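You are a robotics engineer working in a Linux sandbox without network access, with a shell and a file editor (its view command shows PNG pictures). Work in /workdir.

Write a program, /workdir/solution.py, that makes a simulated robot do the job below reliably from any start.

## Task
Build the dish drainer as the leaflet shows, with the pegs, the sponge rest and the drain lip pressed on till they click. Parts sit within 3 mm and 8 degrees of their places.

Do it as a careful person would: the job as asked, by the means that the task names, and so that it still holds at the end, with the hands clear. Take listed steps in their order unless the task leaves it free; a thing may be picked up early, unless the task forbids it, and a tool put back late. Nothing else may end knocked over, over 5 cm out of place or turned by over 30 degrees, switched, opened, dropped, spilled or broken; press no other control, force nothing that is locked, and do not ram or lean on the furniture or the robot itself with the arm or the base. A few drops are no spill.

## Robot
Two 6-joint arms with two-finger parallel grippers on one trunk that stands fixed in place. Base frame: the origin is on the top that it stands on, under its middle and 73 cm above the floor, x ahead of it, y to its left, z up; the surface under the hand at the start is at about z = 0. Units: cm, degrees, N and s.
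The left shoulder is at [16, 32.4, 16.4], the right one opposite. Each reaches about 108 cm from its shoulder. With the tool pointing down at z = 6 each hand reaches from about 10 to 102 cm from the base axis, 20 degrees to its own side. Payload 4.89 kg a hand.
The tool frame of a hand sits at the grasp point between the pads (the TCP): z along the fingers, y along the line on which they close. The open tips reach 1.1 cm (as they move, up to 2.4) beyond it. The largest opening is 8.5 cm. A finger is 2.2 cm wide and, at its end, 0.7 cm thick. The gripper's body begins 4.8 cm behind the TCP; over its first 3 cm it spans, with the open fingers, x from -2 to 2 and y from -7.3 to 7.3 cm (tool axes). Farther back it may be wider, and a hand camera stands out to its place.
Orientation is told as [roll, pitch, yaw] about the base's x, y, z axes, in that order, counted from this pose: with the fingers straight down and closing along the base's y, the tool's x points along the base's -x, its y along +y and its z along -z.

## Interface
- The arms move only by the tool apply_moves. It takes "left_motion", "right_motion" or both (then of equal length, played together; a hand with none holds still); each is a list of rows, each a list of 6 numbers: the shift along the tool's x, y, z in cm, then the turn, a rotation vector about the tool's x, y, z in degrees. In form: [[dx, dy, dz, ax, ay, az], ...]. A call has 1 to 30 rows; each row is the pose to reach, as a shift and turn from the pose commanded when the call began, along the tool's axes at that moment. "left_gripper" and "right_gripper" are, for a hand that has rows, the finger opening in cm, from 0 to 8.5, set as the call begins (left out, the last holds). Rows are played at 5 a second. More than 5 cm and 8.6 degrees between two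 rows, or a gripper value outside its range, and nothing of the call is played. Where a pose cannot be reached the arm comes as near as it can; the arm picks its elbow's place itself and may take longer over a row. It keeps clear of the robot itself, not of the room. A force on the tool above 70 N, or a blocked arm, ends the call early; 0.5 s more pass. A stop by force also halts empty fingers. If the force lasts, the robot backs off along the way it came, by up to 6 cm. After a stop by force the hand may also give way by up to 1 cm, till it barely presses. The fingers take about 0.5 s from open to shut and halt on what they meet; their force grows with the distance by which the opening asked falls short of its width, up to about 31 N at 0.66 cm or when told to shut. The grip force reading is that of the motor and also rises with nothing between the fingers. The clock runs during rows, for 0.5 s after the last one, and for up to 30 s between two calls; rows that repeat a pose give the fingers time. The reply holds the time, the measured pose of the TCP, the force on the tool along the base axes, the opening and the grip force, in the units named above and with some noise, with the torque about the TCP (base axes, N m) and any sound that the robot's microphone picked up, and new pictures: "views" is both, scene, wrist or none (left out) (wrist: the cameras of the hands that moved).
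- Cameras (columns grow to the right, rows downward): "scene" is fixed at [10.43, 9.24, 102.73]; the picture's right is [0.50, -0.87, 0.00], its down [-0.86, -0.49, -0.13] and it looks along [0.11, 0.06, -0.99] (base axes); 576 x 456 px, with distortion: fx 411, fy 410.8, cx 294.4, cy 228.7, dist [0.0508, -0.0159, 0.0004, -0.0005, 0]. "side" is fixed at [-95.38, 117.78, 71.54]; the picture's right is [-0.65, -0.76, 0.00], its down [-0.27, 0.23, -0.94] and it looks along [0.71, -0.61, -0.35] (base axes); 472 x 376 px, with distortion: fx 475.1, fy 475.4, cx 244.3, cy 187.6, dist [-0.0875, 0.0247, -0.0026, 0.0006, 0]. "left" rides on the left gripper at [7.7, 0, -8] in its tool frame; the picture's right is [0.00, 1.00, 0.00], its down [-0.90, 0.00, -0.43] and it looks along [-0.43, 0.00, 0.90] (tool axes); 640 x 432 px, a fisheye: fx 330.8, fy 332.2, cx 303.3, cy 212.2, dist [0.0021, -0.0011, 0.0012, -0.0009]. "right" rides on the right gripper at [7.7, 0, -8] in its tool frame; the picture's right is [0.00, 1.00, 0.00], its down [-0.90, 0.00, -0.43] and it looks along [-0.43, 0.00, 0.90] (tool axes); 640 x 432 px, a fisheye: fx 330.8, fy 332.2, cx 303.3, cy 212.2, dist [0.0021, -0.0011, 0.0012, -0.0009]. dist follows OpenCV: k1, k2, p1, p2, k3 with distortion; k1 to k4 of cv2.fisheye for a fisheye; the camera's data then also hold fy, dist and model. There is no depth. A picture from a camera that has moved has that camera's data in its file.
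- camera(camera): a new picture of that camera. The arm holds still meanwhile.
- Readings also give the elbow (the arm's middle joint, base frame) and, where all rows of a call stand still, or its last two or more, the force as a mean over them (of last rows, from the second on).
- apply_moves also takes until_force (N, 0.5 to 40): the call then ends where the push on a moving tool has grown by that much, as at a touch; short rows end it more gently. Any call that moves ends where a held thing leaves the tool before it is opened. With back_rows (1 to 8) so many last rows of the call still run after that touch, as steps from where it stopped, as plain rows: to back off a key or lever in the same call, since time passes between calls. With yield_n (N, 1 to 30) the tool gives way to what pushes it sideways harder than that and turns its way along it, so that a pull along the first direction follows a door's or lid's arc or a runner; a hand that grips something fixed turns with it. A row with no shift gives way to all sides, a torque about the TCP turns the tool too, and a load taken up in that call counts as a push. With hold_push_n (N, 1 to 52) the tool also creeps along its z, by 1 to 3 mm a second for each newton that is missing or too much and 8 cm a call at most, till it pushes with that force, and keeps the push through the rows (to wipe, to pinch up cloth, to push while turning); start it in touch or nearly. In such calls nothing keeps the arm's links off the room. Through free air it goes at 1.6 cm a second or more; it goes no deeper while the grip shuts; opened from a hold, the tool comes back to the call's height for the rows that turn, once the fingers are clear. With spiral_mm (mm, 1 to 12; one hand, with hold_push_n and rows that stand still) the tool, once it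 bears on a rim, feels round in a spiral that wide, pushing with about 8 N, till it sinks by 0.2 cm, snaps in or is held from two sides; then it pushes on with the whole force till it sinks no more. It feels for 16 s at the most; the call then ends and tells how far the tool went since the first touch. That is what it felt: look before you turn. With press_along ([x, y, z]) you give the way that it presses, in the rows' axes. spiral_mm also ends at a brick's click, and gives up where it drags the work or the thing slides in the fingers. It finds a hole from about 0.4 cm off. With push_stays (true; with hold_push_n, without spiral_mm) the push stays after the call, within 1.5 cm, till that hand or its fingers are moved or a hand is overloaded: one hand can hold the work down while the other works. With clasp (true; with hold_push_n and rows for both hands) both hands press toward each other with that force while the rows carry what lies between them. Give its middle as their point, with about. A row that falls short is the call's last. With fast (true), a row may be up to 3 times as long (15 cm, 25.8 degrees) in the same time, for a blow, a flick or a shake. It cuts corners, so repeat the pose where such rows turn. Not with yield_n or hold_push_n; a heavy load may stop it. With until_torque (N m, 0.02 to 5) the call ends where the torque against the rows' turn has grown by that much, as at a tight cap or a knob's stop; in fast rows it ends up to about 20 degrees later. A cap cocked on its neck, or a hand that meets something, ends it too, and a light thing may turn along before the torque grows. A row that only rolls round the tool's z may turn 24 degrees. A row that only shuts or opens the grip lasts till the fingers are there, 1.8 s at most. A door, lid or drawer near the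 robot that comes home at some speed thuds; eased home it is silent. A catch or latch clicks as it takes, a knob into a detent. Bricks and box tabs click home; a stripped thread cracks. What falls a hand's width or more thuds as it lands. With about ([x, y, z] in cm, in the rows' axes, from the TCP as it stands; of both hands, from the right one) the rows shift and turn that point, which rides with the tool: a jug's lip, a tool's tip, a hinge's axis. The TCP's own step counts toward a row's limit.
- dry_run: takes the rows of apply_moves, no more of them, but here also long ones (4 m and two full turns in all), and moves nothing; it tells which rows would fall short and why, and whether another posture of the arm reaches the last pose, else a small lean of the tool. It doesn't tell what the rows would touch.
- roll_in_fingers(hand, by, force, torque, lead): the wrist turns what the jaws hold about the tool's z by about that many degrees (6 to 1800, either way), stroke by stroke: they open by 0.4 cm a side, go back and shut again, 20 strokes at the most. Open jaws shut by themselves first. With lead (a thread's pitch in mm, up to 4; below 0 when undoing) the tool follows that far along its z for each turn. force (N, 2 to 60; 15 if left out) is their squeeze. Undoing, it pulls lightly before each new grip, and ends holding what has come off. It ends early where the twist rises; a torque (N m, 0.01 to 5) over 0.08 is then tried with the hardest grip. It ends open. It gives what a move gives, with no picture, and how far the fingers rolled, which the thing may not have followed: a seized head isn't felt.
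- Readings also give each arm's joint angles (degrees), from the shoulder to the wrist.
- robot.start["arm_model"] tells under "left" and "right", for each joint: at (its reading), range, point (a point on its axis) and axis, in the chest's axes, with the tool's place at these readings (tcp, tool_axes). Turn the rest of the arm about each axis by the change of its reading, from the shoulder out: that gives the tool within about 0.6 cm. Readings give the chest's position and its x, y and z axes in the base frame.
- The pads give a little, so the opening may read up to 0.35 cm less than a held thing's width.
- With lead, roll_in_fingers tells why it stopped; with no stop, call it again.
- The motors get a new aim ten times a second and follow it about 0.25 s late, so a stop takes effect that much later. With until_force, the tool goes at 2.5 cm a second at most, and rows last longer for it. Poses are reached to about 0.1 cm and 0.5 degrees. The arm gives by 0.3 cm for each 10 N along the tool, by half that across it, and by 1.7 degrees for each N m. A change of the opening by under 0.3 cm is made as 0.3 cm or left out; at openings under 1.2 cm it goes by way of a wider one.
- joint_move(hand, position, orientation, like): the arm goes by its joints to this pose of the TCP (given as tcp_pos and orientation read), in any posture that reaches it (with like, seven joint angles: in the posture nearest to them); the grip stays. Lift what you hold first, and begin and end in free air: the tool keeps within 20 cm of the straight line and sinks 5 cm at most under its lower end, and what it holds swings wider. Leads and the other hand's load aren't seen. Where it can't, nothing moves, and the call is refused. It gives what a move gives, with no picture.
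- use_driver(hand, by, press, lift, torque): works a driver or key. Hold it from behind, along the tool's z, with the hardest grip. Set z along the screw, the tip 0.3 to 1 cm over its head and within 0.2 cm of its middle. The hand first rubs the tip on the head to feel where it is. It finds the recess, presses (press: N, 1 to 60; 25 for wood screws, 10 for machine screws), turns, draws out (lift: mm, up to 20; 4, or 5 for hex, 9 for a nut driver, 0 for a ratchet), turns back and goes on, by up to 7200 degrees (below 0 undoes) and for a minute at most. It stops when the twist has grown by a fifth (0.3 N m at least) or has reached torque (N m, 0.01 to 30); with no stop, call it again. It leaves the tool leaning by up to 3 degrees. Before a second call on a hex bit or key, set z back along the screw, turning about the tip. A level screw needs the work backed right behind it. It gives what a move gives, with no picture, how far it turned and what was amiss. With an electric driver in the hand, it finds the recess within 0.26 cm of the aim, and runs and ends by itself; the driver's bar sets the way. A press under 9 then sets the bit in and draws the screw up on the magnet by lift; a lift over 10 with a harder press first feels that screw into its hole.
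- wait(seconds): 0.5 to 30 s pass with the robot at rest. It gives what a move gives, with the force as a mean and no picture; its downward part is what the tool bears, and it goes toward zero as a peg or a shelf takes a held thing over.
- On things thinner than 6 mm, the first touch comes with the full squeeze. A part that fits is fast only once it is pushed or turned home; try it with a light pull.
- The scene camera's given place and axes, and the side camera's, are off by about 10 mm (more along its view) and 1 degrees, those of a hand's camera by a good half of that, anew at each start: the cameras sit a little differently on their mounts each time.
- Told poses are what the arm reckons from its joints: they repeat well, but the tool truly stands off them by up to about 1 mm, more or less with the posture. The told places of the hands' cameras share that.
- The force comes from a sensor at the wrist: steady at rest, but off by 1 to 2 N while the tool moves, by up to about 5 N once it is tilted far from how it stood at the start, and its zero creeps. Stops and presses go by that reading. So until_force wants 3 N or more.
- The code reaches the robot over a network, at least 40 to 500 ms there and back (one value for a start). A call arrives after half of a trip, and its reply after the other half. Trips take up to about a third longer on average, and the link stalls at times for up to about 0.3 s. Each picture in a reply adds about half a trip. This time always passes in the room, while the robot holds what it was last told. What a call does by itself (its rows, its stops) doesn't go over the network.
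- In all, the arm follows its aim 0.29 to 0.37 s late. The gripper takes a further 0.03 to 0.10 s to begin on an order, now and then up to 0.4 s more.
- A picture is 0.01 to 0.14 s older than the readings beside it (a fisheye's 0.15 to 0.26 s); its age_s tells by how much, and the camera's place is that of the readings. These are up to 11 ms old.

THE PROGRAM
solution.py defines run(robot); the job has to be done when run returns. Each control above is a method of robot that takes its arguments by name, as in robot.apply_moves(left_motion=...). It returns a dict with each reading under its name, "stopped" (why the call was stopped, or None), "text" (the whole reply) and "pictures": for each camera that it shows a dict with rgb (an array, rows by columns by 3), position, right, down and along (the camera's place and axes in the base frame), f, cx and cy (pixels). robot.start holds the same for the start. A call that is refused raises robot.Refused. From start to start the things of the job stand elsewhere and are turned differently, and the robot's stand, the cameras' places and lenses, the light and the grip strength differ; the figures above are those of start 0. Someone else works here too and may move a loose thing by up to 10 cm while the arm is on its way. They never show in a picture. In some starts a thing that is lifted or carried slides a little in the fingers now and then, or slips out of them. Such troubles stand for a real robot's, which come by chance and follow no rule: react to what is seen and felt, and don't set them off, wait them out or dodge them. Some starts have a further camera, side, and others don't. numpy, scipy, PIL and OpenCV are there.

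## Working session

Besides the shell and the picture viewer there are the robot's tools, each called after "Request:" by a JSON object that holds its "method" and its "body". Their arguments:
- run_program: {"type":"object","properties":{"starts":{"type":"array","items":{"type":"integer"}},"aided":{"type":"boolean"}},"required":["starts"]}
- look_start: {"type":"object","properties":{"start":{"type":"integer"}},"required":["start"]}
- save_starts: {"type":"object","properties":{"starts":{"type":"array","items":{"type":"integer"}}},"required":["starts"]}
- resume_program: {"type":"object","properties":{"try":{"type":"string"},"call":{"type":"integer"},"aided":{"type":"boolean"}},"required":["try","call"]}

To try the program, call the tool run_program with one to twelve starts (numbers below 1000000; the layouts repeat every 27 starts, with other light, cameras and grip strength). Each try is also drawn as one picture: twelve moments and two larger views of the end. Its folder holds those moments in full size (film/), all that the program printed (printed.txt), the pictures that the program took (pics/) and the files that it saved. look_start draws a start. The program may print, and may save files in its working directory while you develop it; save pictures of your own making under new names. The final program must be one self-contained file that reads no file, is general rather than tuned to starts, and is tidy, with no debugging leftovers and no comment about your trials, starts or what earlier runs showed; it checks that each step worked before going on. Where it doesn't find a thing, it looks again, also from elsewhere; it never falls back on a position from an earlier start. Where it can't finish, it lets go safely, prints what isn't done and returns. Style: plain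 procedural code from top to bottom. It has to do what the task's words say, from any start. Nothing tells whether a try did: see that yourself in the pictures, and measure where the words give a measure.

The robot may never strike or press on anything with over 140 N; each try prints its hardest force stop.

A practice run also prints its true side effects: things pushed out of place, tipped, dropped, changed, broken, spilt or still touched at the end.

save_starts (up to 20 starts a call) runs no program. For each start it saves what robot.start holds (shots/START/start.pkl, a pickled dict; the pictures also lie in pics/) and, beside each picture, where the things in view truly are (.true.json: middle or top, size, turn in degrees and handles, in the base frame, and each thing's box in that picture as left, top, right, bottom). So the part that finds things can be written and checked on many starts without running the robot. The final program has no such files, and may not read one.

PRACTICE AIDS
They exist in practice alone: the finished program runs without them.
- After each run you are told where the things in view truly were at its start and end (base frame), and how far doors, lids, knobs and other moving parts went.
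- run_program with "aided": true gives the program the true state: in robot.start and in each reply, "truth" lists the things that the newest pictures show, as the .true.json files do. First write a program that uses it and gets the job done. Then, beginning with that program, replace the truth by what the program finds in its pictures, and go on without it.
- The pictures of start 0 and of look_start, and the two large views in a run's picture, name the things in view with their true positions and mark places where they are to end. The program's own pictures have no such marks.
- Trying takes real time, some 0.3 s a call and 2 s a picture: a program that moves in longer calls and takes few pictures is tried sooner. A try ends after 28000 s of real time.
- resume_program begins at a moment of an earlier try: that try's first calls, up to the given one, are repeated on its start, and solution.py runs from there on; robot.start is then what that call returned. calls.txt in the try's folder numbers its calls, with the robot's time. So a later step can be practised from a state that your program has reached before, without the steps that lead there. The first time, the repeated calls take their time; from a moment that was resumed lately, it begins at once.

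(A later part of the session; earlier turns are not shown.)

```bash
cd /workdir && cat src/h_steps.py
```

```text
# ---------------------------------------------------------------- taking and putting

# How far a part may have shifted in the fingers, along and about the tool's axes. Hoop and divider show only their edge.
IN_HAND = {"hoop": (0.003, 0.03, 0.003, 1, 0.02, 0.3), "divider": (0.003, 0.05, 0.003, 0.7, 0.02, 0.3),
           "peg": (0.05, 0.05, 0.3, 0.7, 1, 0.1)}
IN_HAND.update(dict.fromkeys(("lip", "rest", "holder"), (0.1, 0.05, 0.2, 1, 3, 0.5)))
# The same where it is seen from the side: in a grip that only lifts it, and in one that is to seat it.
LIFTED, PINCHED = (0.3, 0.05, 0.3, 3, 3, 2), (0.4, 0.01, 0.4, 0.4, 5, 0.2)
# Where a finger can press on the parts that click home.
PRESS_POINTS = {"lip": (0, 1.73, 0.85), "rest": (0, 0, 1.2), "peg": (0, 0, 11.8)}
# Where to feel for a seat: along the pads, where the camera tells least; then across and along them.
PROBES = (0, 0, 0.3, -0.3, 0.6, -0.6, 0.9, -0.9)
PECKS = sorted(((0.12 * i, 0.14 * j + 0.07 * (i % 2)) for i in range(-3, 4) for j in range(-5, 6)),
               key=lambda spot: np.hypot(2 * spot[0], spot[1]))[:49]


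def grasp(job, name, plan, place, rested):
    """Shut the fingers on the part at that place, which centres it; rested is a pose in which this grip can set it down."""
    hand, earlier_hold, job["held"] = plan["hand"], job["held"], None
    set_fingers(job, hand, 0)
    if abs(gap_of(job, hand) - plan["width"]) > 0.25:
        job["held"] = earlier_hold
        set_fingers(job, hand, plan["open"])
        raise Trouble(f"the grip on the {name} failed")
    offset = as_row(inverse(tool_pose(job, hand)) @ place @ plan["pose"]) * (1, 0, 1, 0, 1, 0)
    job["held"] = dict(plan, name=name, rested=rested, grip=plan["pose"], pose=frame(offset[:3], offset[3:]) @ inverse(plan["pose"]))
    job["things"][name] = {"on": None, "pose": None}


def way_out(job, hand):
    """The way up for a part that lay: straight, or first aside where it would catch under something."""
    tool, ways = tool_pose(job, hand), []
    for reach, heading in [(0, 0), *product((3, 6), range(0, 360, 45))]:
        drawn = frame(moved(level(0, 0, 0.5, heading), X * reach)) @ tool
        way = straight(tool, drawn, 1) + straight(drawn, raised(drawn, 11), 1)
        room = clearance(hand, way, gap_of(job, hand), obstacles(job), tool_pose(job, other_hand(hand)), load_of(job, hand))
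        ways.append((np.minimum(room, 0).sum() - 0.15 * reach, way))
    return best_of(ways)[1]


def pick(job, name, plan):
    """Take the part and lift it clear."""
    hand, carrier = plan["hand"], carrier_of(job, name)
    travel(job, hand, backed(place_of(job, name) @ plan["pose"], HOVER), plan["open"])
    if not locate(job, carrier, look(job, hand)):
        raise Trouble(f"the {carrier} is not where it was")
    grip = place_of(job, name) @ plan["pose"]
    follow(job, hand, straight(tool_pose(job, hand), backed(grip, HOVER - 1)))
    lowered(job, hand, grip, 6, 0.4)
    if distance_between(tool_pose(job, hand), grip) > 0.4 or not locate(job, carrier, look(job, hand), 0.3):
        raise Trouble(f"the {name} is not between the fingers")
    grasp(job, name, plan, place_of(job, name), place_of(job, name))
    if tilt_of(job["held"]["rested"]) > 35:
        follow(job, hand, way_out(job, hand))
    else:
        glide(job, hand, raised(tool_pose(job, hand), LIFT))


def carry(job, place):
    travel(job, job["held"]["hand"], place @ inverse(job["held"]["pose"]))


def release(job, on, pose):
    held, job["held"] = job["held"], None
    job["things"][held["name"]] = {"on": on, "pose": pose}
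    set_fingers(job, held["hand"], held["open"])


def set_down(job, place):
    """Put the held part on the table."""
    hand = job["held"]["hand"]
    carry(job, raised(place, 2.4))
    lowered(job, hand, raised(place, -0.8) @ inverse(job["held"]["pose"]))
    release(job, None, place)
    rise(job, hand, HOVER)


def measure_held(job, view):
    """Correct the part's pose in the fingers by the picture. A hoop can swing about its bar, the thicker parts can slide down."""
    held, tool, kind = job["held"], view["tool"], kind_of(job["held"]["name"])
    views, model = [dict(view, hidden=view["hidden"][:2])], SHAPES[kind]
    if kind == "hoop":
        model = {**model, "end on": 0.06}
        fits = [(0, refine(views, model, tool @ frame(turn=X * swing) @ held["pose"], IN_HAND[kind], (3, 2.5, 2), tool))
                for swing in range(-5, 6)]
    else:
        fits = [(0.12 * (slide > 0), refine(views, model, raised(tool @ held["pose"], -slide), IN_HAND[kind], (6, 4, 2.5, 2), tool))
                for slide in 0.4 * np.arange(1 if kind == "divider" else 5)]
    held["pose"] = inverse(tool) @ best_of((support(views, model, pose)[0] - doubt, pose) for doubt, pose in fits)[1]


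def study_held(job, slack):
    """Fit the part's pose in the fingers anew, to the pictures of both hands."""
    views = [dict(view, hidden=view["hidden"][:2]) for view in [look(job, hand) for hand in HANDS]]
    model, tool = SHAPES[kind_of(job["held"]["name"])], tool_pose(job, job["held"]["hand"])
    job["held"]["pose"] = inverse(tool) @ settle(views, model, held_place(job), slack, tool)


def show_held(job):
    """Hold the part up and let the other hand's camera see from the side how it sits in the fingers."""
    hand, other = job["held"]["hand"], other_hand(job["held"]["hand"])
    park(job, hand)
    middle, across = moved(held_place(job), SHAPES[kind_of(job["held"]["name"])]["middle"]), tool_pose(job, hand)[:3, 1]
    ends = [aimed(job, other, middle, distance, roll, pitch) for distance in (22, 28) for roll in range(-60, 61, 20) for pitch in (-45, -25)]
    if other in job["hands"] and look_from(job, other, sorted(ends, key=lambda end: -abs(across @ (end @ job["mounts"][other])[:3, 2]))):
        study_held(job, PINCHED)


def align(job, on, seat, height):
    """Look at the held part and the thing that takes it, and bring the part level over its seat."""
    hand = job["held"]["hand"]
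    view = look(job, hand)
    measure_held(job, view)
    if not locate(job, on, view):
        raise Trouble(f"the {on} is not where it was")
    glide(job, hand, raised(place_of(job, on) @ seat, height) @ inverse(job["held"]["pose"]), 1.0)


def height_over(job, on, seat):
    return (held_place(job) - place_of(job, on) @ seat)[2, 3]


def aside(job, across, along):
    """A level shift, across and along the pads of the hand that holds a part."""
    closing = tool_pose(job, job["held"]["hand"])[:3, 1]
    return frame((across * closing + along * np.cross(closing, Z)) * (1, 1, 0))


def feel_in(job, on, seat, depth, force):
    """Let the held part down into its seat, feeling round in a spiral where it bears on a rim; tells whether it went in."""
    hand = job["held"]["hand"]

    def entered():
        return "snap" in job["heard"] or height_over(job, on, seat) < max(depth - 2, 0.5 * depth)

    for probe in PROBES:
        align(job, on, seat, depth + 1)
        aim = aside(job, 0, probe) @ frame((place_of(job, on) @ seat - held_place(job))[:3, 3]) @ tool_pose(job, hand)
        follow(job, hand, [raised(aim, depth + 0.9)] * 2)
        lowered(job, hand, raised(aim, -0.5))
        if not entered():
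            press(job, hand, force, 3, spiral_mm=3)
        if entered():
            return True
        rise(job, hand, depth + 1.5 - height_over(job, on, seat))
    return False


def tip_in(job, on, seat, depth, force):
    """The same for a box in a tight collar: one corner dips in and feels for the two walls beside it, then the rest follows."""
    held, hand = job["held"], job["held"]["hand"]
    for probe in PROBES:
        align(job, on, seat, depth + 1)
        collar = aside(job, 0, probe) @ place_of(job, on) @ seat
        tipped = collar @ frame((0.35, 0.35, 0), 6 * unit(X - Y)) @ inverse(held["pose"])
        glide(job, hand, raised(tipped, depth + 0.9))
        lowered(job, hand, tipped, 3.5, 0.12)
        rim_height = height_over(job, on, seat)
        rise(job, hand, 0.12)
        for axis in collar[:3, :2].T:
            lowered(job, hand, frame(-0.8 * axis) @ tool_pose(job, hand), 3, 0.04)
        middle = (inverse(collar) @ held_place(job))[:2, 3] + 0.06
        lowered(job, hand, collar @ level(*middle, rim_height - 0.7) @ inverse(held["pose"]), 6, 0.12)
        if height_over(job, on, seat) < rim_height - 0.52:
            return True
        rise(job, hand, 1.5)
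    return False


def peck_in(job, on, seat, depth, force):
    """The same for a wire that sticks where it bears: light touches at spot after spot. It is measured beside its dark holes."""
    held, hand, inside = job["held"], job["held"]["hand"], max(0.45 * depth, depth - 0.8)

    def hover(across, along, clear):
        aim = aside(job, across, along) @ place_of(job, on) @ seat @ inverse(held["pose"])
        lifted = raised(tool_pose(job, hand), depth + clear - height_over(job, on, seat))
        follow(job, hand, straight(tool_pose(job, hand), lifted, 0.6) + [lifted] + [raised(aim, depth + clear)] * 2)
        return aim

    def touch(across, along, clear):
        lowered(job, hand, raised(hover(across, along, clear), -0.6), 3.5, 0.12)
        return height_over(job, on, seat)

    for first in range(1, len(PECKS), 8):
        hover(0, 0.9, 1.2)
        align(job, on, seat, depth + 1)
        if first == 1 and touch(0, 0, 1) < 0.25 * depth:
            return True
        flat = touch(0, 0.8, 1)
        held["pose"] = inverse(tool_pose(job, hand)) @ raised(held_place(job), depth - flat)
        for across, along in PECKS[:1] + PECKS[first:first + 8]:
            if inside < touch(across, along, 0.4) < depth - 0.2:
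                press(job, hand, force, 4)
            if height_over(job, on, seat) < inside:
                return True
    rise(job, hand, 1.5)
    return False


def insert(job, on, seat, depth, force):
    """Carry the held part to its seat on that thing, feel it in, press it home and let go."""
    name, hand = job["held"]["name"], job["held"]["hand"]
    carry(job, raised(place_of(job, on) @ seat, depth + 1.5))
    job["heard"] = ""
    if not {"hoop": peck_in, "holder": tip_in}.get(kind_of(name), feel_in)(job, on, seat, depth, force):
        raise Trouble(f"the {name} does not go in")
    if "snap" not in job["heard"] and not locate(job, on, look(job, hand), 0.3):
        rise(job, hand, depth)
        raise Trouble(f"the {on} has moved")
    press(job, hand, force)
    if "snap" in job["heard"]:
        job["clicked"].add(name)
    release(job, on, seat)


def lay_down(job):
    """Put the held part on a free place on the table."""
    name, part = job["held"]["name"], job["held"]["rested"]
    model = SHAPES[kind_of(name)]
    underside = np.r_[moved(part, model["middle"])[:2], moved(part, model["edges"][:, :3])[:, 2].min()]
    for place in free_places(job, name, held_place(job)[:3, 3]):
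        with suppress(Trouble):
            if job["held"]:
                set_down(job, frame(place - underside) @ part)
    if job["held"]:
        raise Trouble(f"there is no room to put the {name} down")


def put_back(job):
    """Return a part that is held by its top to its slot, if it has one; else put it on the table."""
    held = job["held"]
    if held["name"] in HOMES and "spot" in held:
        on, pose = HOMES[held["name"]]["on"], HOMES[held["name"]]["pose"]
        insert(job, on, pose, BULK[on][0][1, 2] - pose[2, 3], 8)
        rise(job, held["hand"], HOVER)
    else:
        lay_down(job)


def hand_over(job, targets, choices):
    """Pass the held part to the other hand, in a grip that can take it to one of the targets."""
    held, name = job["held"], job["held"]["name"]
    giver, taker = held["hand"], other_hand(held["hand"])
    for plan in islice(meetings(job, name, held, targets, choices), 20):
        way = way_to(job, giver, plan["meeting"] @ inverse(held["pose"]), tool_pose(job, taker))
        if way and in_reach(job, giver, [way]):
            follow(job, giver, way)
            grip = plan["meeting"] @ plan["pose"]
            way = way_to(job, taker, grip @ frame(-Z * HOVER), tool_pose(job, giver), plan["open"])
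            if way and in_reach(job, taker, [way, [grip]]):
                break
    else:
        raise Trouble(f"the {name} cannot be passed to the {taker} hand")
    follow(job, taker, way, plan["open"])
    for back in (3, 0):
        study_held(job, LIFTED)
        glide(job, taker, held_place(job) @ plan["pose"] @ frame(-Z * back), 0.6)
    grasp(job, name, plan, held_place(job), plan["target"])
    set_fingers(job, giver, held["open"])
    glide(job, giver, tool_pose(job, giver) @ frame(-Z * 8))
    if not step_aside(job, giver, plan["parked"]):
        park(job, giver)


# ---------------------------------------------------------------- one part

def inspect_holder(job):
    """Look into the holder to learn which of its walls bear the ribs."""
    mouth = moved(place_of(job, "holder"), Z * 7)
    out = mouth - FEET[nearer_hand(job, mouth)]
    facing = (yaw_of(place_of(job, "holder")) - np.degrees(np.arctan2(out[1], out[0]))) % 90 - 90
    scores = []
    for view in look_around(job, mouth, 17, (facing, facing + 90)):
        if locate(job, "holder", view):
            scores.append([ribbing(view, place_of(job, "holder") @ level(0, 0, 0, turn)) for turn in (0, 90)])
    if not scores or np.max(scores) < 0.012:
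        raise Trouble("the holder's ribs cannot be seen")
    job["things"]["holder"]["pose"] = place_of(job, "holder") @ level(0, 0, 0, 90 * np.sum(scores, 0).argmax())


def take_standing(job, name, spot):
    """Take a part in a grip that can bring it to its seat; tells whether there was one."""
    if name == "holder":
        inspect_holder(job)
    plan = choose(job, name, plans(job, name, place_of(job, name), seat_poses(job, name, spot), standing_grips(name)))
    if plan:
        pick(job, name, plan)
    return bool(plan)


def shift(job, name, spot):
    """Set a part that stands awkwardly down on a better place; tells whether there was a way."""
    source, choices = place_of(job, name), grips(GRIPS[name] + SHIFTING_GRIPS[name], 40)
    plan = choose(job, name, plans(job, name, source, good_places(job, name, spot, source[:3, 3]), choices))
    if plan:
        pick(job, name, plan)
        set_down(job, plan["target"])
    return bool(plan)


def slide_out(job, name):
    """Press on a part that lies too tight for the fingers with their shut tips and slide it to more room, each time another way."""
    source, things = place_of(job, name), obstacles(job, [name])
    points, shifts = part_balls(name, source)[:, :3] + 0.5 * Z, []
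    for reach, heading in product((4, 8), range(0, 360, 20)):
        shift = moved(level(0, 0, 0, heading), X * reach)
        gaps = box_gaps(points + np.outer(np.linspace(0, 1, 17), shift)[:, None], 0, things)
        if gaps.min() > min(gaps[0], 0.4) - 0.1:
            room = gaps[-1] + box_gaps(points[None] + shift + 6 * Z, 0, things)[0]
            shifts.append((room - 0.3 * reach + RANDOM.normal(0, 6) * (name in job["slid"]), shift))
    job["slid"].add(name)
    presses = [grip_of(inverse(source) @ level(*moved(source, point), yaw) @ frame(0.3 * Z, Y * lean) @ DOWN @ frame(-Z * fingertip(0)), lean, 0)
               for point in {grip[1] for grip in LYING_GRIPS[kind_of(name)] if name != "divider" or grip[0]} for yaw in range(0, 360, 30) for lean in (0, 20, -20)]
    plan = choose(job, name, (plan for _, shift in sorted(shifts, key=lambda item: -item[0])[:6]
                              for plan in islice(plans(job, name, source, [frame(shift) @ source], presses), 3)))
    if plan:
        hand = plan["hand"]
        travel(job, hand, backed(source @ plan["pose"], HOVER), 0)
        job["things"][name]["pose"], job["missed at"] = None, moved(plan["target"], SHAPES[kind_of(name)]["middle"])
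        lowered(job, hand, raised(source @ plan["pose"], -0.4))
        tool = tool_pose(job, hand)
        play(job, hand, straight(tool, plan["target"] @ inverse(source) @ tool, 0.4), hold_push_n=6, press_along=(-tool[2, :3]).tolist())


def take_lying(job, name, spot):
    """Pick a part up as it lies and pass it to the other hand, upright; a part that can stand is then set down."""
    source, stands = place_of(job, name), name in SHIFTING_GRIPS
    targets = good_places(job, name, spot, np.array([35, 0, 0])) if stands else seat_poses(job, name, spot)
    choices = grips(GRIPS[name] + SHIFTING_GRIPS[name], 20) if stands else standing_grips(name)
    givers = [other_hand(hand) for hand in job["hands"]
              if any(next(plans(job, name, target, [target], choices, [hand]), None) for target in targets)]
    if len(job["hands"]) < 2 or not givers:
        raise Trouble(f"there is no way to take the {name}")
    plan = choose(job, name, (plan for plan in plans(job, name, source, [raised(source, 10)], lying_grips(job, name, source), givers)
                              if any(meetings(job, name, dict(plan, pose=inverse(plan["pose"])), targets, choices))))
    if not plan:
        slide_out(job, name)
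        raise Trouble(f"the {name} lies where the fingers cannot take it")
    pick(job, name, plan)
    hand_over(job, targets, choices)
    if stands:
        show_held(job)
        set_down(job, job["held"]["target"])


def fetch(job, name, spot):
    """Get the part into a hand, ready for its seat. How a thin part sits that did not come from its slot is seen from the side."""
    astray = name in HOMES and not job["things"][name]["on"]
    for _ in range(3):
        standing = tilt_of(place_of(job, name)) < 35
        if standing and take_standing(job, name, spot):
            break
        if not (standing and name in SHIFTING_GRIPS and shift(job, name, spot)):
            take_lying(job, name, spot)
        if job["held"]:
            break
    else:
        raise Trouble(f"there is no way to take the {name}")
    job["held"]["spot"] = spot
    if astray and not aim_anew(job):
        raise Trouble(f"there is no way to the seat with the {name} held so")


def straighten(job, name, hand, grip):
    """A hoop has play in its holes and may lean once it is let go; closing the fingers on it sets it upright."""
    for _ in range(3):
        if tilt_of(sitting(job, name, look(job, hand))[1]) < 1.7:
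            return
        glide(job, hand, place_of(job, name) @ grip["pose"])
        set_fingers(job, hand, 0)
        set_fingers(job, hand, grip["open"])


def push_home(job, name, hand, grip):
    """Press on a part that has not clicked with the tips of the shut fingers; tells whether it is down."""
    seat = place_of(job, name)
    tool = frame(moved(seat, PRESS_POINTS[kind_of(name)]) - (seat @ grip["pose"])[:3, 3]) @ seat @ grip["pose"] @ frame(-Z * fingertip(0))
    job["heard"] = ""
    set_fingers(job, hand, 0)
    glide(job, hand, raised(tool, 2.5))
    lowered(job, hand, raised(tool, -0.5))
    press(job, hand, 28)
    down = "snap" in job["heard"] or tool_pose(job, hand)[2, 3] < tool[2, 3] + 0.15 + 0.02 * abs(grip["lean"])
    rise(job, hand, HOVER)
    return down


def return_to(job, name):
    """Bring an open hand over a part that is in its seat already; gives the grip that it would take."""
    seat = place_of(job, name)
    plan = choose(job, name, plans(job, name, seat, [seat], standing_grips(name)))
    if not plan:
        raise Trouble(f"there is no way to the {name}")
    travel(job, plan["hand"], raised(seat @ plan["pose"], HOVER), plan["open"])
    if not locate(job, "base", look(job, plan["hand"])):
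        raise Trouble("the base is not where it was")
    return plan


def assemble(job, name, spot):
    """Take one part to its seat on the base, from wherever it is now, and see that it sits."""
    kind = kind_of(name)
    if job["things"][name]["on"] == "base":
        grip = return_to(job, name)
    else:
        if not job["held"]:
            fetch(job, name, spot)
        grip = dict(job["held"], pose=job["held"]["grip"])
        insert(job, "base", level(*spot, yaw_of(inverse(place_of(job, "base")) @ grip["target"])), *FITS[kind][:2])
    hand = grip["hand"]
    if kind == "hoop":
        straighten(job, name, hand, grip)
    rise(job, hand, HOVER)
    if kind in PRESS_POINTS and name not in job["clicked"] and push_home(job, name, hand, grip):
        job["clicked"].add(name)
    check_seat(job, name, [look(job, hand)])
    if kind in PRESS_POINTS and name not in job["clicked"]:
        raise Trouble(f"the {name} does not click home")


def check_seat(job, name, views):
    """Make sure that the part is in its seat, looking again from elsewhere if these views leave a doubt; gives its pose there."""
    middle = moved(place_of(job, name), SHAPES[kind_of(name)]["middle"])
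    pose = seen_in_place(job, name, views)
    if pose is None:
        pose = seen_in_place(job, name, look_around(job, middle, 24, (-60, 0, 60)))
    if pose is None:
        job["things"][name], job["missed at"] = {"on": None, "pose": None}, middle
        job["clicked"].discard(name)
        raise Trouble(f"the {name} is not in its seat")
    return pose


# ---------------------------------------------------------------- after a mishap

def draw_back(job):
    """Take the hand that moved last away from what it may be touching, and the arms apart where they hem each other in."""
    hand = job["busy"]
    tool = tool_pose(job, hand)
    end = backed(tool, HOVER) if tool[2, 3] < 22 else tool @ frame(-Z * HOVER)
    if clearance(hand, [end], gap_of(job, hand), obstacles(job), stance(other_hand(hand), 0, 20, 56))[0] > -0.5:
        play(job, hand, straight(tool, end, 1.5) + [end])
    for hand in [hand for hand in HANDS if tool_pose(job, hand)[2, 3] > 24]:
        ends = [frame(4 * direction) @ tool_pose(job, hand) for direction in np.r_[[0 * Z], DIRECTIONS, -DIRECTIONS]]
        room = clearance(hand, ends, gap_of(job, hand), obstacles(job), tool_pose(job, other_hand(hand)), load_of(job, hand))
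        if room[0] < 3:
            play(job, hand, [ends[room.argmax()]] * 2)


def aim_anew(job):
    """Find a way to its seat for the part as it is held now; tells whether there is one."""
    show_held(job)
    held, hand = job["held"], job["held"]["hand"]
    name = held["name"]
    grip = grip_of(inverse(held["pose"]), held["lean"], held["width"])
    for plan in islice(plans(job, name, held_place(job), seat_poses(job, name, held["spot"]), [grip], [hand]), 4):
        if step_aside(job, other_hand(hand), plan["parked"]):
            end = plan["target"] @ plan["pose"]
            way = way_to(job, hand, raised(end, FITS[kind_of(name)][0] + 1.5), plan["parked"])
            if way and in_reach(job, hand, [way, [end]]):
                held["target"] = plan["target"]
                return True
    return False


def recover(job, name, spot):
    """Get back to a state from which the step can be tried anew."""
    draw_back(job)
    thing, held = job["things"][name], job["held"]
    if held or thing["on"] == "base":
        if not find_again(job, "base", place_of(job, "base")[:3, 3]):
            raise Trouble("the base is nowhere to be seen")
        if held:
            held["retry"] = "spot" in held and not held.get("retry")
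            if not (held["retry"] and aim_anew(job)):
                put_back(job)
    elif thing["pose"] is None:
        find_fallen(job, name, spot, job["missed at"])
    else:
        carrier, place = carrier_of(job, name), place_of(job, name)
        if not (carrier in SIGNS and tilt_of(place) < 3 and place[2, 3] < 1 and find_again(job, carrier, place_of(job, carrier)[:3, 3])):
            find_fallen(job, name, spot, place[:3, 3])
        elif carrier != name:
            find_fallen(job, name, spot, place_of(job, name)[:3, 3])


# ---------------------------------------------------------------- the job

def begin(robot):
    job = {"robot": robot, "last": robot.start, "busy": "right", "heard": "", "held": None, "missed at": None, "margin": 2.0,
           "hands": HANDS, "mounts": {}, "tried": [], "slid": set(), "clicked": set(), "done": {},
           "things": {name: {"on": None, "pose": None} for name in ("base", "leaflet") + LOOSE}}
    job["things"].update({name: dict(home) for name, home in HOMES.items()})
    for hand in HANDS:
        picture, camera = robot.start["pictures"][hand], np.eye(4)
        camera[:3] = np.array([picture[key] for key in ("right", "down", "along", "position")], float).T
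        job["mounts"][hand] = inverse(tool_pose(job, hand)) @ frame(camera[:3, 3], as_row(camera)[3:])
    return job


def take_stock(job):
    """Find what stands tall and the base, learn how the cameras sit, and then find the parts."""
    views = first_looks(job)
    recognise(job, ("pack", "stand"), views, {})
    if "base" in survey(job, ("base", "leaflet"), list(views)):
        raise Trouble("the base is nowhere to be seen")
    job["hands"] = [hand for hand in HANDS[::-1] if calibrate_camera(job, hand)
                    or not survey(job, ["base"], []) and calibrate_camera(job, hand)]
    if not job["hands"]:
        raise Trouble("the base cannot be made out")
    missing = survey(job, LOOSE, views)
    if missing:
        raise Trouble(f"the {missing[0]} is nowhere to be seen")
    job["margin"] = 0.5


def fill_seat(job, names, spot):
    """Get one of these like parts into that seat, with several tries; one that is hard to take gives way to the next."""
    failures, name, trouble = dict.fromkeys(names, 0), names[0], None
    for _ in range(12):
        try:
            if trouble:
                recover(job, name, spot)
            if not job["held"] and job["things"][name]["on"] != "base":
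                name = min(names, key=lambda each: (failures[each] // 3, each != name))
            assemble(job, name, spot)
            job["done"][name] = spot
            return
        except Lost:
            raise
        except Trouble as error:
            trouble = error
            failures[name] += name in located(job)
    raise trouble


def build(job):
    """The leaflet's steps in their order; of like seats the one farthest from the arms' feet comes first."""
    for kind in FITS:
        for spot in sorted(SEATS[kind], key=lambda spot: -np.linalg.norm(moved(place_of(job, "base"), spot) - list(FEET.values()), axis=1).min()):
            if spot not in job["done"].values():
                fill_seat(job, [name for name in job["things"] if kind_of(name) == kind and name not in job["done"]], spot)


def review(job):
    """Look the finished drainer over, and see to any part that has left its seat or leans."""
    views = look_around(job, moved(place_of(job, "base"), 4 * Z), 32, (-70, 0, 70), job["busy"])
    for name, spot in list(job["done"].items()):
        try:
            if tilt_of(check_seat(job, name, views)) < 2.5 or kind_of(name) != "hoop":
                continue
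        except Trouble:
            del job["done"][name]
            find_fallen(job, name, spot, job["missed at"])
        fill_seat(job, [name], spot)


def let_go(job):
    """Return a part that is still held, or else put it on a free place, and take both hands clear."""
    for means in (put_back, lay_down):
        with suppress(Trouble, job["robot"].Refused):
            if job["held"]:
                means(job)
    for hand in (job["busy"], other_hand(job["busy"])):
        with suppress(Trouble, job["robot"].Refused):
            park(job, hand)


def run(robot):
    job = begin(robot)
    try:
        take_stock(job)
        build(job)
        review(job)
        print("The dish drainer is built.")
    except (Trouble, robot.Refused) as error:
        left = [name for kind in FITS for name in job["things"] if kind_of(name) == kind and name not in job["done"]]
        print(f"Stopped, as {error}. Not fitted: {', '.join(left) or 'nothing'}.")
    let_go(job)
```

Request:
{"method": "run_program", "body": {"starts": [100,101,102,103,104,105,106,107,108,109,110,111], "aided": false}}

```text
start 100: the program ran to its end; ended at 1032 s after 319 calls; force stops 0; side effects: none; picture: runs/034_start100/film.png
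truly, at the start (base frame, cm): drainer base middle [19.6, 5.2, 1.5], turned 76.0 degrees; plate hoop middle [32.8, 41.7, 4.8], turned -113.0 degrees; plate hoop middle [31.4, 38.4, 4.8], turned -113.0 degrees; plate hoop middle [29.9, 35.1, 4.8], turned -113.0 degrees; plate hoop middle [28.5, 31.8, 4.8], turned -113.0 degrees; cutlery holder middle [39.0, -19.5, 4.3], turned 162.0 degrees; cutlery divider middle [28.4, -28.7, 5.4], turned -52.0 degrees; bottle peg middle [41.1, 38.1, 6.3], turned 67.0 degrees; bottle peg middle [39.6, 34.8, 6.3], turned 67.0 degrees; bottle peg middle [38.2, 31.5, 6.3], turned 67.0 degrees; bottle peg middle [36.8, 28.2, 6.3], turned 67.0 degrees; sponge rest middle [42.0, 0.8, 1.4], turned 129.0 degrees; drain lip middle [9.9, -18.7, 0.8], turned -32.0 degrees; drainer leaflet middle [60.3, 12.7, 13.3], turned -89.0 degrees; packing block middle [33.0, 35.8, 1.6], turned -113.0 degrees; filter housing middle [34.0, 59.9, 6.2], turned 90.0 degrees
truly, at the end (base frame, cm): drainer base middle [19.5, 5.2, 1.5], turned 77.0 degrees; plate hoop middle [16.5, -1.3, 5.0], turned -103.0 degrees; plate hoop middle [17.3, 2.1, 5.0], turned -103.0 degrees; plate hoop middle [15.7, -4.6, 5.0], turned -103.0 degrees; plate hoop middle [14.9, -7.9, 5.0], turned -103.0 degrees; cutlery holder middle [17.5, 18.2, 6.3], turned -103.0 degrees; cutlery divider middle [17.6, 18.2, 7.4], turned 77.0 degrees; bottle peg middle [23.5, 4.6, 6.5], turned -14.0 degrees; bottle peg middle [24.7, 10.0, 6.5], turned 17.0 degrees; bottle peg middle [15.2, 6.5, 6.5], turned -14.0 degrees; bottle peg middle [16.5, 11.9, 6.5], turned 17.0 degrees; sponge rest middle [26.6, 16.1, 3.4], turned 76.0 degrees; drain lip middle [26.5, -5.3, 2.8], turned 77.0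 degrees
The dish drainer is built.

start 101: the program ran to its end; ended at 828 s after 321 calls; force stops 0; side effects: none; picture: runs/034_start101/film.png
truly, at the start (base frame, cm): drainer base middle [27.3, 9.5, 1.5], turned 0.0 degrees; plate hoop middle [21.1, 33.4, 4.8], turned -87.0 degrees; plate hoop middle [21.3, 29.8, 4.8], turned -87.0 degrees; plate hoop middle [21.5, 26.2, 4.8], turned -87.0 degrees; plate hoop middle [21.7, 22.6, 4.8], turned -87.0 degrees; cutlery holder middle [17.7, -10.9, 4.3], turned -65.0 degrees; cutlery divider middle [29.2, -29.2, 5.4], turned -57.0 degrees; bottle peg middle [30.1, 33.9, 6.3], turned 93.0 degrees; bottle peg middle [30.3, 30.3, 6.3], turned 93.0 degrees; bottle peg middle [30.5, 26.7, 6.3], turned 93.0 degrees; bottle peg middle [30.7, 23.1, 6.3], turned 93.0 degrees; sponge rest middle [38.7, -17.6, 1.4], turned -116.0 degrees; drain lip middle [18.1, -31.9, 0.8], turned -151.0 degrees; drainer leaflet middle [60.6, 8.6, 13.3], turned -92.0 degrees; slotted block middle [29.2, -29.2, 1.2], turned -57.0 degrees; packing block middle [24.0, 28.1, 1.6], turned -87.0 degrees
truly, at the end (base frame, cm): drainer base middle [27.3, 9.5, 1.5], turned 0.0 degrees; plate hoop middle [23.7, 11.0, 5.0], turned -179.0 degrees; plate hoop middle [20.3, 11.0, 5.0], turned -180.0 degrees; plate hoop middle [16.9, 10.9, 5.0], turned 0.0 degrees; plate hoop middle [13.5, 10.8, 5.0], turned -180.0 degrees; cutlery holder middle [39.5, 14.3, 6.3], turned 0.0 degrees; cutlery divider middle [39.5, 14.3, 7.4], turned 0.0 degrees; bottle peg middle [33.2, 5.5, 6.5], turned 0.0 degrees; bottle peg middle [27.7, 5.4, 6.5], turned 0.0 degrees; bottle peg middle [33.1, 13.9, 6.5], turned 120.0 degrees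; bottle peg middle [27.6, 13.9, 6.5], turned 121.0 degrees; sponge rest middle [39.5, 5.1, 3.4], turned 1.0 degrees; drain lip middle [18.7, 0.1, 2.8], turned 0.0 degrees
The dish drainer is built.

start 102: the program ran to its end; ended at 810 s after 288 calls; force stops 0; side effects: none; picture: runs/034_start102/film.png
truly, at the start (base frame, cm): drainer base middle [19.8, -5.0, 1.5], turned 103.0 degrees; plate hoop middle [39.0, 34.2, 4.8], turned -98.0 degrees; plate hoop middle [38.5, 30.6, 4.8], turned -98.0 degrees; plate hoop middle [38.0, 27.0, 4.8], turned -98.0 degrees; plate hoop middle [37.5, 23.5, 4.8], turned -98.0 degrees; cutlery holder middle [19.5, -39.7, 4.3], turned -85.0 degrees; cutlery divider middle [31.2, -31.4, 5.4], turned -57.0 degrees; bottle peg middle [48.0, 32.9, 6.3], turned 82.0 degrees; bottle peg middle [47.4, 29.3, 6.3], turned 82.0 degrees; bottle peg middle [46.9, 25.8, 6.3], turned 82.0 degrees; bottle peg middle [46.4, 22.2, 6.3], turned 82.0 degrees; sponge rest middle [58.2, -25.8, 1.4], turned -23.0 degrees; drain lip middle [45.2, 3.1, 0.8], turned 171.0 degrees; drainer leaflet middle [61.9, 5.0, 13.3], turned -90.0 degrees; packing block middle [40.8, 28.5, 1.6], turned -98.0 degrees; slotted block middle [31.2, -31.4, 1.2], turned -57.0 degrees
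truly, at the end (base frame, cm): drainer base middle [19.8, -5.1, 1.5], turned 103.0 degrees; plate hoop middle [19.2, -8.9, 5.0], turned -77.0 degrees; plate hoop middle [19.9, -12.3, 5.0], turned -77.0 degrees; plate hoop middle [20.6, -15.6, 5.0], turned 102.0 degrees; plate hoop middle [21.4, -18.9, 5.0], turned 103.0 degrees; cutlery holder middle [12.4, 5.6, 6.3], turned -77.0 degrees; cutlery divider middle [12.3, 5.7, 7.4], turned -77.0 degrees; bottle peg middle [22.5, 1.3, 6.5], turned 13.0 degrees; bottle peg middle [14.1, -0.5, 6.5], turned -18.0 degrees; bottle peg middle [23.7, -4.0, 6.5], turned 13.0 degrees; bottle peg middle [15.3, -6.0, 6.5], turned 73.0 degrees; sponge rest middle [21.5, 7.8, 3.4], turned -77.0 degrees; drain lip middle [30.8, -11.6, 2.8], turned 103.0 degrees
The dish drainer is built.

start 103: the program ran to its end; ended at 745 s after 305 calls; force stops 0; side effects: none; picture: runs/034_start103/film.png
truly, at the start (base frame, cm): drainer base middle [26.8, 16.6, 1.5], turned -151.0 degrees; plate hoop middle [35.2, 50.3, 4.8], turned -89.0 degrees; plate hoop middle [35.3, 46.7, 4.8], turned -89.0 degrees; plate hoop middle [35.4, 43.1, 4.8], turned -89.0 degrees; plate hoop middle [35.5, 39.5, 4.8], turned -89.0 degrees; cutlery holder middle [35.3, -7.1, 4.3], turned 98.0 degrees; cutlery divider middle [33.5, -15.5, 5.4], turned -79.0 degrees; bottle peg middle [44.2, 50.5, 6.3], turned 91.0 degrees; bottle peg middle [44.3, 46.9, 6.3], turned 91.0 degrees; bottle peg middle [44.4, 43.3, 6.3], turned 91.0 degrees; bottle peg middle [44.5, 39.7, 6.3], turned 91.0 degrees; sponge rest middle [35.8, -29.6, 1.4], turned -153.0 degrees; drain lip middle [13.7, -23.7, 0.8], turned 17.0 degrees; drainer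 leaflet middle [59.1, 10.1, 13.3], turned -88.0 degrees; packing block middle [37.9, 45.0, 1.6], turned -89.0 degrees; filter housing middle [34.0, 69.9, 6.2], turned 90.0 degrees
truly, at the end (base frame, cm): drainer base middle [26.8, 16.6, 1.5], turned -151.0 degrees; plate hoop middle [39.6, 22.0, 5.0], turned -151.0 degrees; plate hoop middle [36.6, 20.3, 5.0], turned -151.0 degrees; plate hoop middle [33.7, 18.7, 5.0], turned -151.0 degrees; plate hoop middle [30.7, 17.0, 5.0], turned -150.0 degrees; cutlery holder middle [18.5, 6.4, 6.3], turned 29.0 degrees; cutlery divider middle [18.5, 6.4, 7.4], turned 29.0 degrees; bottle peg middle [28.8, 12.5, 6.5], turned -1.0 degrees; bottle peg middle [24.0, 9.8, 6.5], turned -1.0 degrees; bottle peg middle [24.7, 19.9, 6.5], turned 28.0 degrees; bottle peg middle [19.9, 17.1, 6.5], turned 29.0 degrees; sponge rest middle [14.0, 14.5, 3.4], turned 29.0 degrees; drain lip middle [29.9, 28.9, 2.8], turned -151.0 degrees
The dish drainer is built.

start 104: the program ran to its end; ended at 736 s after 289 calls; force stops 0; side effects: none; picture: runs/034_start104/film.png
truly, at the start (base frame, cm): drainer base middle [26.0, 1.0, 1.5], turned -140.0 degrees; plate hoop middle [33.7, 36.7, 4.8], turned -91.0 degrees; plate hoop middle [33.7, 33.1, 4.8], turned -91.0 degrees; plate hoop middle [33.6, 29.5, 4.8], turned -91.0 degrees; plate hoop middle [33.5, 25.9, 4.8], turned -91.0 degrees; cutlery holder middle [51.0, -29.2, 4.3], turned 176.0 degrees; cutlery divider middle [38.5, -30.3, 5.4], turned -122.0 degrees; bottle peg middle [42.7, 36.6, 6.3], turned 89.0 degrees; bottle peg middle [42.6, 33.0, 6.3], turned 89.0 degrees; bottle peg middle [42.6, 29.4, 6.3], turned 89.0 degrees; bottle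 peg middle [42.5, 25.8, 6.3], turned 89.0 degrees; sponge rest middle [9.4, -24.3, 1.4], turned 44.0 degrees; drain lip middle [22.2, -30.6, 0.8], turned -141.0 degrees; drainer leaflet middle [58.8, 0.8, 13.3], turned -97.0 degrees; slotted block middle [38.5, -30.3, 1.2], turned -122.0 degrees; packing block middle [36.2, 31.3, 1.6], turned -91.0 degrees
truly, at the end (base frame, cm): drainer base middle [25.7, 0.9, 1.5], turned -141.0 degrees; plate hoop middle [29.4, 2.1, 5.0], turned -141.0 degrees; plate hoop middle [32.1, 4.2, 5.0], turned -141.0 degrees; plate hoop middle [37.4, 8.6, 5.0], turned -141.0 degrees; plate hoop middle [34.7, 6.4, 5.0], turned -141.0 degrees; cutlery holder middle [19.3, -10.4, 6.3], turned -140.0 degrees; cutlery divider middle [19.3, -10.4, 7.4], turned -141.0 degrees; bottle peg middle [28.3, -2.7, 6.5], turned 10.0 degrees; bottle peg middle [18.7, 0.3, 6.5], turned -21.0 degrees; bottle peg middle [22.9, 3.8, 6.5], turned 39.0 degrees; bottle peg middle [24.1, -6.2, 6.5], turned 39.0 degrees; sponge rest middle [13.4, -3.3, 3.4], turned 40.0 degrees; drain lip middle [26.5, 13.6, 2.8], turned -141.0 degrees
The dish drainer is built.

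start 105: the program ran to its end; ended at 766 s after 301 calls; force stops 0; side effects: none; picture: runs/034_start105/film.png
truly, at the start (base frame, cm): drainer base middle [24.1, 6.7, 1.5], turned 180.0 degrees; plate hoop middle [22.9, 33.4, 4.8], turned -108.0 degrees; plate hoop middle [21.8, 30.0, 4.8], turned -108.0 degrees; plate hoop middle [20.7, 26.5, 4.8], turned -108.0 degrees; plate hoop middle [19.6, 23.1, 4.8], turned -108.0 degrees; cutlery holder middle [25.4, -27.6, 4.3], turned 119.0 degrees; cutlery divider middle [33.0, -18.6, 5.4], turned -70.0 degrees; bottle peg middle [31.5, 30.6, 6.3], turned 72.0 degrees; bottle peg middle [30.4, 27.2, 6.3], turned 72.0 degrees; bottle peg middle [29.3, 23.8, 6.3], turned 72.0 degrees; bottle peg middle [28.2, 20.4, 6.3], turned 72.0 degrees; sponge rest middle [13.4, -16.6, 1.4], turned 118.0 degrees; drain lip middle [51.5, -15.4, 0.8], turned -128.0 degrees; drainer leaflet middle [58.4, 13.9, 13.3], turned -89.0 degrees; slotted block middle [33.0, -18.6, 1.2], turned -70.0 degrees
truly, at the end (base frame, cm): drainer base middle [24.1, 6.7, 1.5], turned 180.0 degrees; plate hoop middle [37.9, 5.0, 5.0], turned 180.0 degrees; plate hoop middle [34.4, 5.0, 5.0], turned 180.0 degrees; plate hoop middle [31.0, 5.1, 5.0], turned 180.0 degrees; plate hoop middle [27.6, 5.1, 5.0], turned 180.0 degrees; cutlery holder middle [11.9, 1.9, 6.3], turned 180.0 degrees; cutlery divider middle [11.9, 1.9, 7.4], turned 0.0 degrees; bottle peg middle [23.8, 2.1, 6.5], turned -1.0 degrees; bottle peg middle [18.2, 2.2, 6.5], turned -1.0 degrees; bottle peg middle [23.8, 10.6, 6.5], turned 1.0 degrees; bottle peg middle [18.3, 10.7, 6.5], turned 30.0 degrees; sponge rest middle [11.9, 11.2,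 3.4], turned 180.0 degrees; drain lip middle [32.8, 15.8, 2.8], turned 179.0 degrees
The dish drainer is built.

start 106: the program ran to its end; ended at 731 s after 286 calls; force stops 0; side effects: none; picture: runs/034_start106/film.png
truly, at the start (base frame, cm): drainer base middle [26.7, -5.1, 1.5], turned -71.0 degrees; plate hoop middle [24.2, 32.6, 4.8], turned -118.0 degrees; plate hoop middle [22.6, 29.5, 4.8], turned -118.0 degrees; plate hoop middle [20.9, 26.3, 4.8], turned -118.0 degrees; plate hoop middle [19.2, 23.1, 4.8], turned -118.0 degrees; cutlery holder middle [31.0, -28.3, 4.3], turned -110.0 degrees; cutlery divider middle [35.0, -42.2, 5.4], turned -72.0 degrees; bottle peg middle [32.2, 28.5, 6.3], turned 62.0 degrees; bottle peg middle [30.5, 25.3, 6.3], turned 62.0 degrees; bottle peg middle [28.9, 22.1, 6.3], turned 62.0 degrees; bottle peg middle [27.2, 18.9, 6.3], turned 62.0 degrees; sponge rest middle [45.7, -32.5, 1.4], turned 61.0 degrees; drain lip middle [24.1, -39.8, 0.8], turned -107.0 degrees; drainer leaflet middle [55.0, 2.3, 13.3], turned -97.0 degrees; slotted block middle [35.0, -42.2, 1.2], turned -72.0 degrees
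truly, at the end (base frame, cm): drainer base middle [26.6, -5.3, 1.5], turned -71.0 degrees; plate hoop middle [26.9, -1.4, 5.0], turned 109.0 degrees; plate hoop middle [25.7, 1.8, 5.0], turned 109.0 degrees; plate hoop middle [24.7, 5.0, 5.0], turned 109.0 degrees; plate hoop middle [23.6, 8.3, 5.0], turned -71.0 degrees; cutlery holder middle [35.1, -15.2, 6.3], turned -71.0 degrees; cutlery divider middle [35.1, -15.2, 7.4], turned -71.0 degrees; bottle peg middle [31.0, -4.2, 6.5], turned -11.0 degrees; bottle peg middle [32.8, -9.4, 6.5], turned -11.0 degrees; bottle peg middle [23.0, -6.9, 6.5], turned -11.0 degrees; bottle peg middle [24.8, -12.1, 6.5], turned -12.0 degrees; sponge rest middle [26.3, -18.3, 3.4], turned 110.0 degrees; drain lip middle [15.1, -0.1, 2.8], turned -72.0 degrees
The dish drainer is built.

start 107: the program ran to its end; ended at 852 s after 307 calls; force stops 0; side effects: none; picture: runs/034_start107/film.png
truly, at the start (base frame, cm): drainer base middle [35.8, -6.0, 1.5], turned 69.0 degrees; plate hoop middle [30.9, 31.7, 4.8], turned -88.0 degrees; plate hoop middle [31.0, 28.1, 4.8], turned -88.0 degrees; plate hoop middle [31.2, 24.5, 4.8], turned -88.0 degrees; plate hoop middle [31.3, 20.9, 4.8], turned -88.0 degrees; cutlery holder middle [26.8, -37.5, 4.3], turned 99.0 degrees; cutlery divider middle [41.9, -33.7, 5.4], turned -104.0 degrees; bottle peg middle [39.9, 32.1, 6.3], turned 92.0 degrees; bottle peg middle [40.0, 28.5, 6.3], turned 92.0 degrees; bottle peg middle [40.2, 24.9, 6.3], turned 92.0 degrees; bottle peg middle [40.3, 21.3, 6.3], turned 92.0 degrees; sponge rest middle [15.3, -5.5, 1.4], turned -164.0 degrees; drain lip middle [3.7, -20.3, 0.8], turned -141.0 degrees; drainer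 leaflet middle [61.9, -5.0, 13.3], turned -90.0 degrees; slotted block middle [41.9, -33.7, 1.2], turned -104.0 degrees; packing block middle [33.7, 26.4, 1.6], turned -88.0 degrees
truly, at the end (base frame, cm): drainer base middle [35.8, -6.0, 1.5], turned 69.0 degrees; plate hoop middle [33.2, -8.8, 5.0], turned -111.0 degrees; plate hoop middle [31.9, -12.0, 5.0], turned -111.0 degrees; plate hoop middle [30.7, -15.2, 5.0], turned -111.0 degrees; plate hoop middle [29.6, -18.3, 5.0], turned -111.0 degrees; cutlery holder middle [35.7, 7.1, 6.3], turned 69.0 degrees; cutlery divider middle [35.7, 7.2, 7.4], turned -111.0 degrees; bottle peg middle [41.7, -2.1, 6.5], turned 8.0 degrees; bottle peg middle [33.8, 1.0, 6.5], turned 99.0 degrees; bottle peg middle [39.7, -7.2, 6.5], turned 69.0 degrees; bottle peg middle [31.8, -4.1, 6.5], turned 71.0 degrees; sponge rest middle [44.4, 3.8, 3.4], turned -111.0 degrees; drain lip middle [41.4, -17.4, 2.8], turned 69.0 degrees
The dish drainer is built.

start 108: the program ran to its end; ended at 1058 s after 337 calls; force stops 0; side effects: none; picture: runs/034_start108/film.png
truly, at the start (base frame, cm): drainer base middle [16.5, 20.5, 1.5], turned 15.0 degrees; plate hoop middle [27.6, 56.2, 4.8], turned -100.0 degrees; plate hoop middle [27.0, 52.7, 4.8], turned -100.0 degrees; plate hoop middle [26.4, 49.1, 4.8], turned -100.0 degrees; plate hoop middle [25.8, 45.6, 4.8], turned -100.0 degrees; cutlery holder middle [11.6, -16.8, 4.3], turned 92.0 degrees; cutlery divider middle [25.8, -16.0, 5.4], turned -110.0 degrees; bottle peg middle [36.5, 54.7, 6.3], turned 80.0 degrees; bottle peg middle [35.9, 51.1, 6.3], turned 80.0 degrees; bottle peg middle [35.3, 47.6, 6.3], turned 80.0 degrees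; bottle peg middle [34.6, 44.0, 6.3], turned 80.0 degrees; sponge rest middle [30.7, -3.4, 1.4], turned 148.0 degrees; drain lip middle [39.2, 14.3, 0.8], turned -82.0 degrees; filter housing middle [29.0, 92.5, 6.2], turned 90.0 degrees; green cartridge middle [30.5, 133.0, 4.9], turned 90.0 degrees; sealing ring middle [16.2, 133.6, 1.9], turned 90.0 degrees
truly, at the end (base frame, cm): drainer base middle [16.3, 20.7, 1.5], turned 15.0 degrees; plate hoop middle [2.5, 18.4, 5.0], turned -165.0 degrees; plate hoop middle [5.8, 19.3, 5.0], turned -165.0 degrees; plate hoop middle [9.1, 20.2, 5.0], turned -165.0 degrees; plate hoop middle [12.4, 21.2, 5.0], turned -165.0 degrees; cutlery holder middle [26.8, 28.5, 6.3], turned -165.0 degrees; cutlery divider middle [26.9, 28.5, 7.4], turned 15.0 degrees; bottle peg middle [22.9, 18.3, 6.5], turned 15.0 degrees; bottle peg middle [17.6, 16.8, 6.5], turned -16.0 degrees; bottle peg middle [20.7, 26.5, 6.5], turned 75.0 degrees; bottle peg middle [15.4, 25.0, 6.5], turned 75.0 degrees; sponge rest middle [29.2, 19.5, 3.4], turned -164.0 degrees; drain lip middle [10.3, 9.5, 2.8], turned 15.0 degrees
The dish drainer is built.

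start 109: the program ran to its end; ended at 828 s after 317 calls; force stops 0; side effects: none; picture: runs/034_start109/film.png
truly, at the start (base frame, cm): drainer base middle [31.9, 15.8, 1.5], turned -89.0 degrees; plate hoop middle [32.7, 49.0, 4.8], turned -95.0 degrees; plate hoop middle [32.4, 45.4, 4.8], turned -95.0 degrees; plate hoop middle [32.1, 41.8, 4.8], turned -95.0 degrees; plate hoop middle [31.8, 38.2, 4.8], turned -95.0 degrees; cutlery holder middle [13.5, 11.0, 4.3], turned 23.0 degrees; cutlery divider middle [39.7, -15.8, 5.4], turned -57.0 degrees; bottle peg middle [41.7, 48.2, 6.3], turned 85.0 degrees; bottle peg middle [41.4, 44.6, 6.3], turned 85.0 degrees; bottle peg middle [41.1, 41.0, 6.3], turned 85.0 degrees; bottle peg middle [40.8, 37.4, 6.3], turned 85.0 degrees; sponge rest middle [35.8, -5.1, 1.4], turned -85.0 degrees; drain lip middle [15.5, -24.0, 0.8], turned -164.0 degrees; drainer leaflet middle [56.2, 10.4, 13.3], turned -91.0 degrees; filter housing middle [34.0, 87.5, 6.2], turned 90.0 degrees; filter housing middle [34.0, 78.7, 6.2], turned 90.0 degrees
truly, at the end (base frame, cm): drainer base middle [31.9, 15.8, 1.5], turned -89.0 degrees; plate hoop middle [33.4, 19.4, 5.0], turned -89.0 degrees; plate hoop middle [33.3, 22.8, 5.0], turned -89.0 degrees; plate hoop middle [33.3, 26.2, 5.0], turned -89.0 degrees; plate hoop middle [33.2, 29.6, 5.0], turned -89.0 degrees; cutlery holder middle [36.8, 3.6, 6.3], turned 91.0 degrees; cutlery divider middle [36.8, 3.6, 7.4], turned -89.0 degrees; bottle peg middle [36.5, 10.0, 6.5], turned 0.0 degrees; bottle peg middle [36.4, 15.5, 6.5], turned 30.0 degrees; bottle peg middle [28.0, 9.9, 6.5], turned -1.0 degrees; bottle peg middle [27.9, 15.4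, 6.5], turned 29.0 degrees; sponge rest middle [27.5, 3.5, 3.4], turned -89.0 degrees; drain lip middle [22.5, 24.4, 2.8], turned -90.0 degrees
The dish drainer is built.

start 110: the program ran to its end; ended at 725 s after 291 calls; force stops 0; side effects: none; picture: runs/034_start110/film.png
truly, at the start (base frame, cm): drainer base middle [30.2, -29.1, 1.5], turned -41.0 degrees; plate hoop middle [20.7, 6.0, 4.8], turned -65.0 degrees; plate hoop middle [22.3, 2.7, 4.8], turned -65.0 degrees; plate hoop middle [23.8, -0.5, 4.8], turned -65.0 degrees; plate hoop middle [25.3, -3.8, 4.8], turned -65.0 degrees; cutlery holder middle [55.1, -56.3, 4.3], turned -45.0 degrees; cutlery divider middle [34.1, -56.6, 5.4], turned -68.0 degrees; bottle peg middle [28.9, 9.8, 6.3], turned 115.0 degrees; bottle peg middle [30.4, 6.5, 6.3], turned 115.0 degrees; bottle peg middle [31.9, 3.3, 6.3], turned 115.0 degrees; bottle peg middle [33.5, 0.0, 6.3], turned 115.0 degrees; sponge rest middle [19.5, -56.3, 1.4], turned 126.0 degrees; drain lip middle [37.8, -67.0, 0.8], turned -107.0 degrees; drainer leaflet middle [59.7, -27.6, 13.3], turned -91.0 degrees; slotted block middle [34.1, -56.6, 1.2], turned -68.0 degrees; packing block middle [25.3, 2.2, 1.6], turned -65.0 degrees
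truly, at the end (base frame, cm): drainer base middle [30.2, -29.1, 1.5], turned -41.0 degrees; plate hoop middle [28.5, -25.6, 5.0], turned -41.0 degrees; plate hoop middle [20.8, -18.9, 5.0], turned -41.0 degrees; plate hoop middle [25.9, -23.3, 5.0], turned -41.0 degrees; plate hoop middle [23.3, -21.1, 5.0], turned -41.0 degrees; cutlery holder middle [42.7, -33.4, 6.3], turned -41.0 degrees; cutlery divider middle [42.6, -33.4, 7.4], turned -41.0 degrees; bottle peg middle [37.6, -29.5, 6.5], turned 49.0 degrees; bottle peg middle [33.4, -25.9, 6.5], turned 49.0 degrees; bottle peg middle [32.0, -36.0, 6.5], turned 18.0 degrees; bottle peg middle [27.9, -32.3, 6.5], turned 49.0 degrees; sponge rest middle [36.5, -40.5, 3.4], turned 139.0 degrees; drain lip middle [17.6, -30.3, 2.8], turned -41.0 degrees
The dish drainer is built.

start 111: the program ran to its end; ended at 733 s after 290 calls; force stops 0; side effects: none; picture: runs/034_start111/film.png
truly, at the start (base frame, cm): drainer base middle [32.3, -17.6, 1.5], turned -84.0 degrees; plate hoop middle [19.3, 20.4, 4.8], turned -114.0 degrees; plate hoop middle [17.8, 17.2, 4.8], turned -114.0 degrees; plate hoop middle [16.4, 13.9, 4.8], turned -114.0 degrees; plate hoop middle [14.9, 10.6, 4.8], turned -114.0 degrees; cutlery holder middle [8.1, -15.9, 4.3], turned -175.0 degrees; cutlery divider middle [35.2, -46.9, 5.4], turned -80.0 degrees; bottle peg middle [27.5, 16.8, 6.3], turned 66.0 degrees; bottle peg middle [26.1, 13.5, 6.3], turned 66.0 degrees; bottle peg middle [24.6, 10.2, 6.3], turned 66.0 degrees; bottle peg middle [23.2, 6.9, 6.3], turned 66.0 degrees; sponge rest middle [49.3, -44.5, 1.4], turned 7.0 degrees; drain lip middle [24.2, -55.3, 0.8], turned -89.0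 degrees; drainer leaflet middle [60.1, -5.5, 13.3], turned -91.0 degrees; slotted block middle [35.2, -46.9, 1.2], turned -80.0 degrees
truly, at the end (base frame, cm): drainer base middle [32.3, -17.6, 1.5], turned -84.0 degrees; plate hoop middle [32.5, -3.8, 5.0], turned -84.0 degrees; plate hoop middle [32.8, -7.2, 5.0], turned -84.0 degrees; plate hoop middle [33.1, -10.5, 5.0], turned -85.0 degrees; plate hoop middle [33.5, -13.9, 5.0], turned -84.0 degrees; cutlery holder middle [38.3, -29.2, 6.3], turned 96.0 degrees; cutlery divider middle [38.3, -29.3, 7.4], turned -84.0 degrees; bottle peg middle [36.9, -17.5, 6.5], turned 35.0 degrees; bottle peg middle [37.5, -22.9, 6.5], turned 5.0 degrees; bottle peg middle [28.4, -18.4, 6.5], turned 41.0 degrees; bottle peg middle [29.0, -23.8, 6.5], turned 11.0 degrees; sponge rest middle [29.1, -30.2, 3.4], turned 96.0 degrees; drain lip middle [22.2, -9.9, 2.8], turned -84.0 degrees
The dish drainer is built.
```

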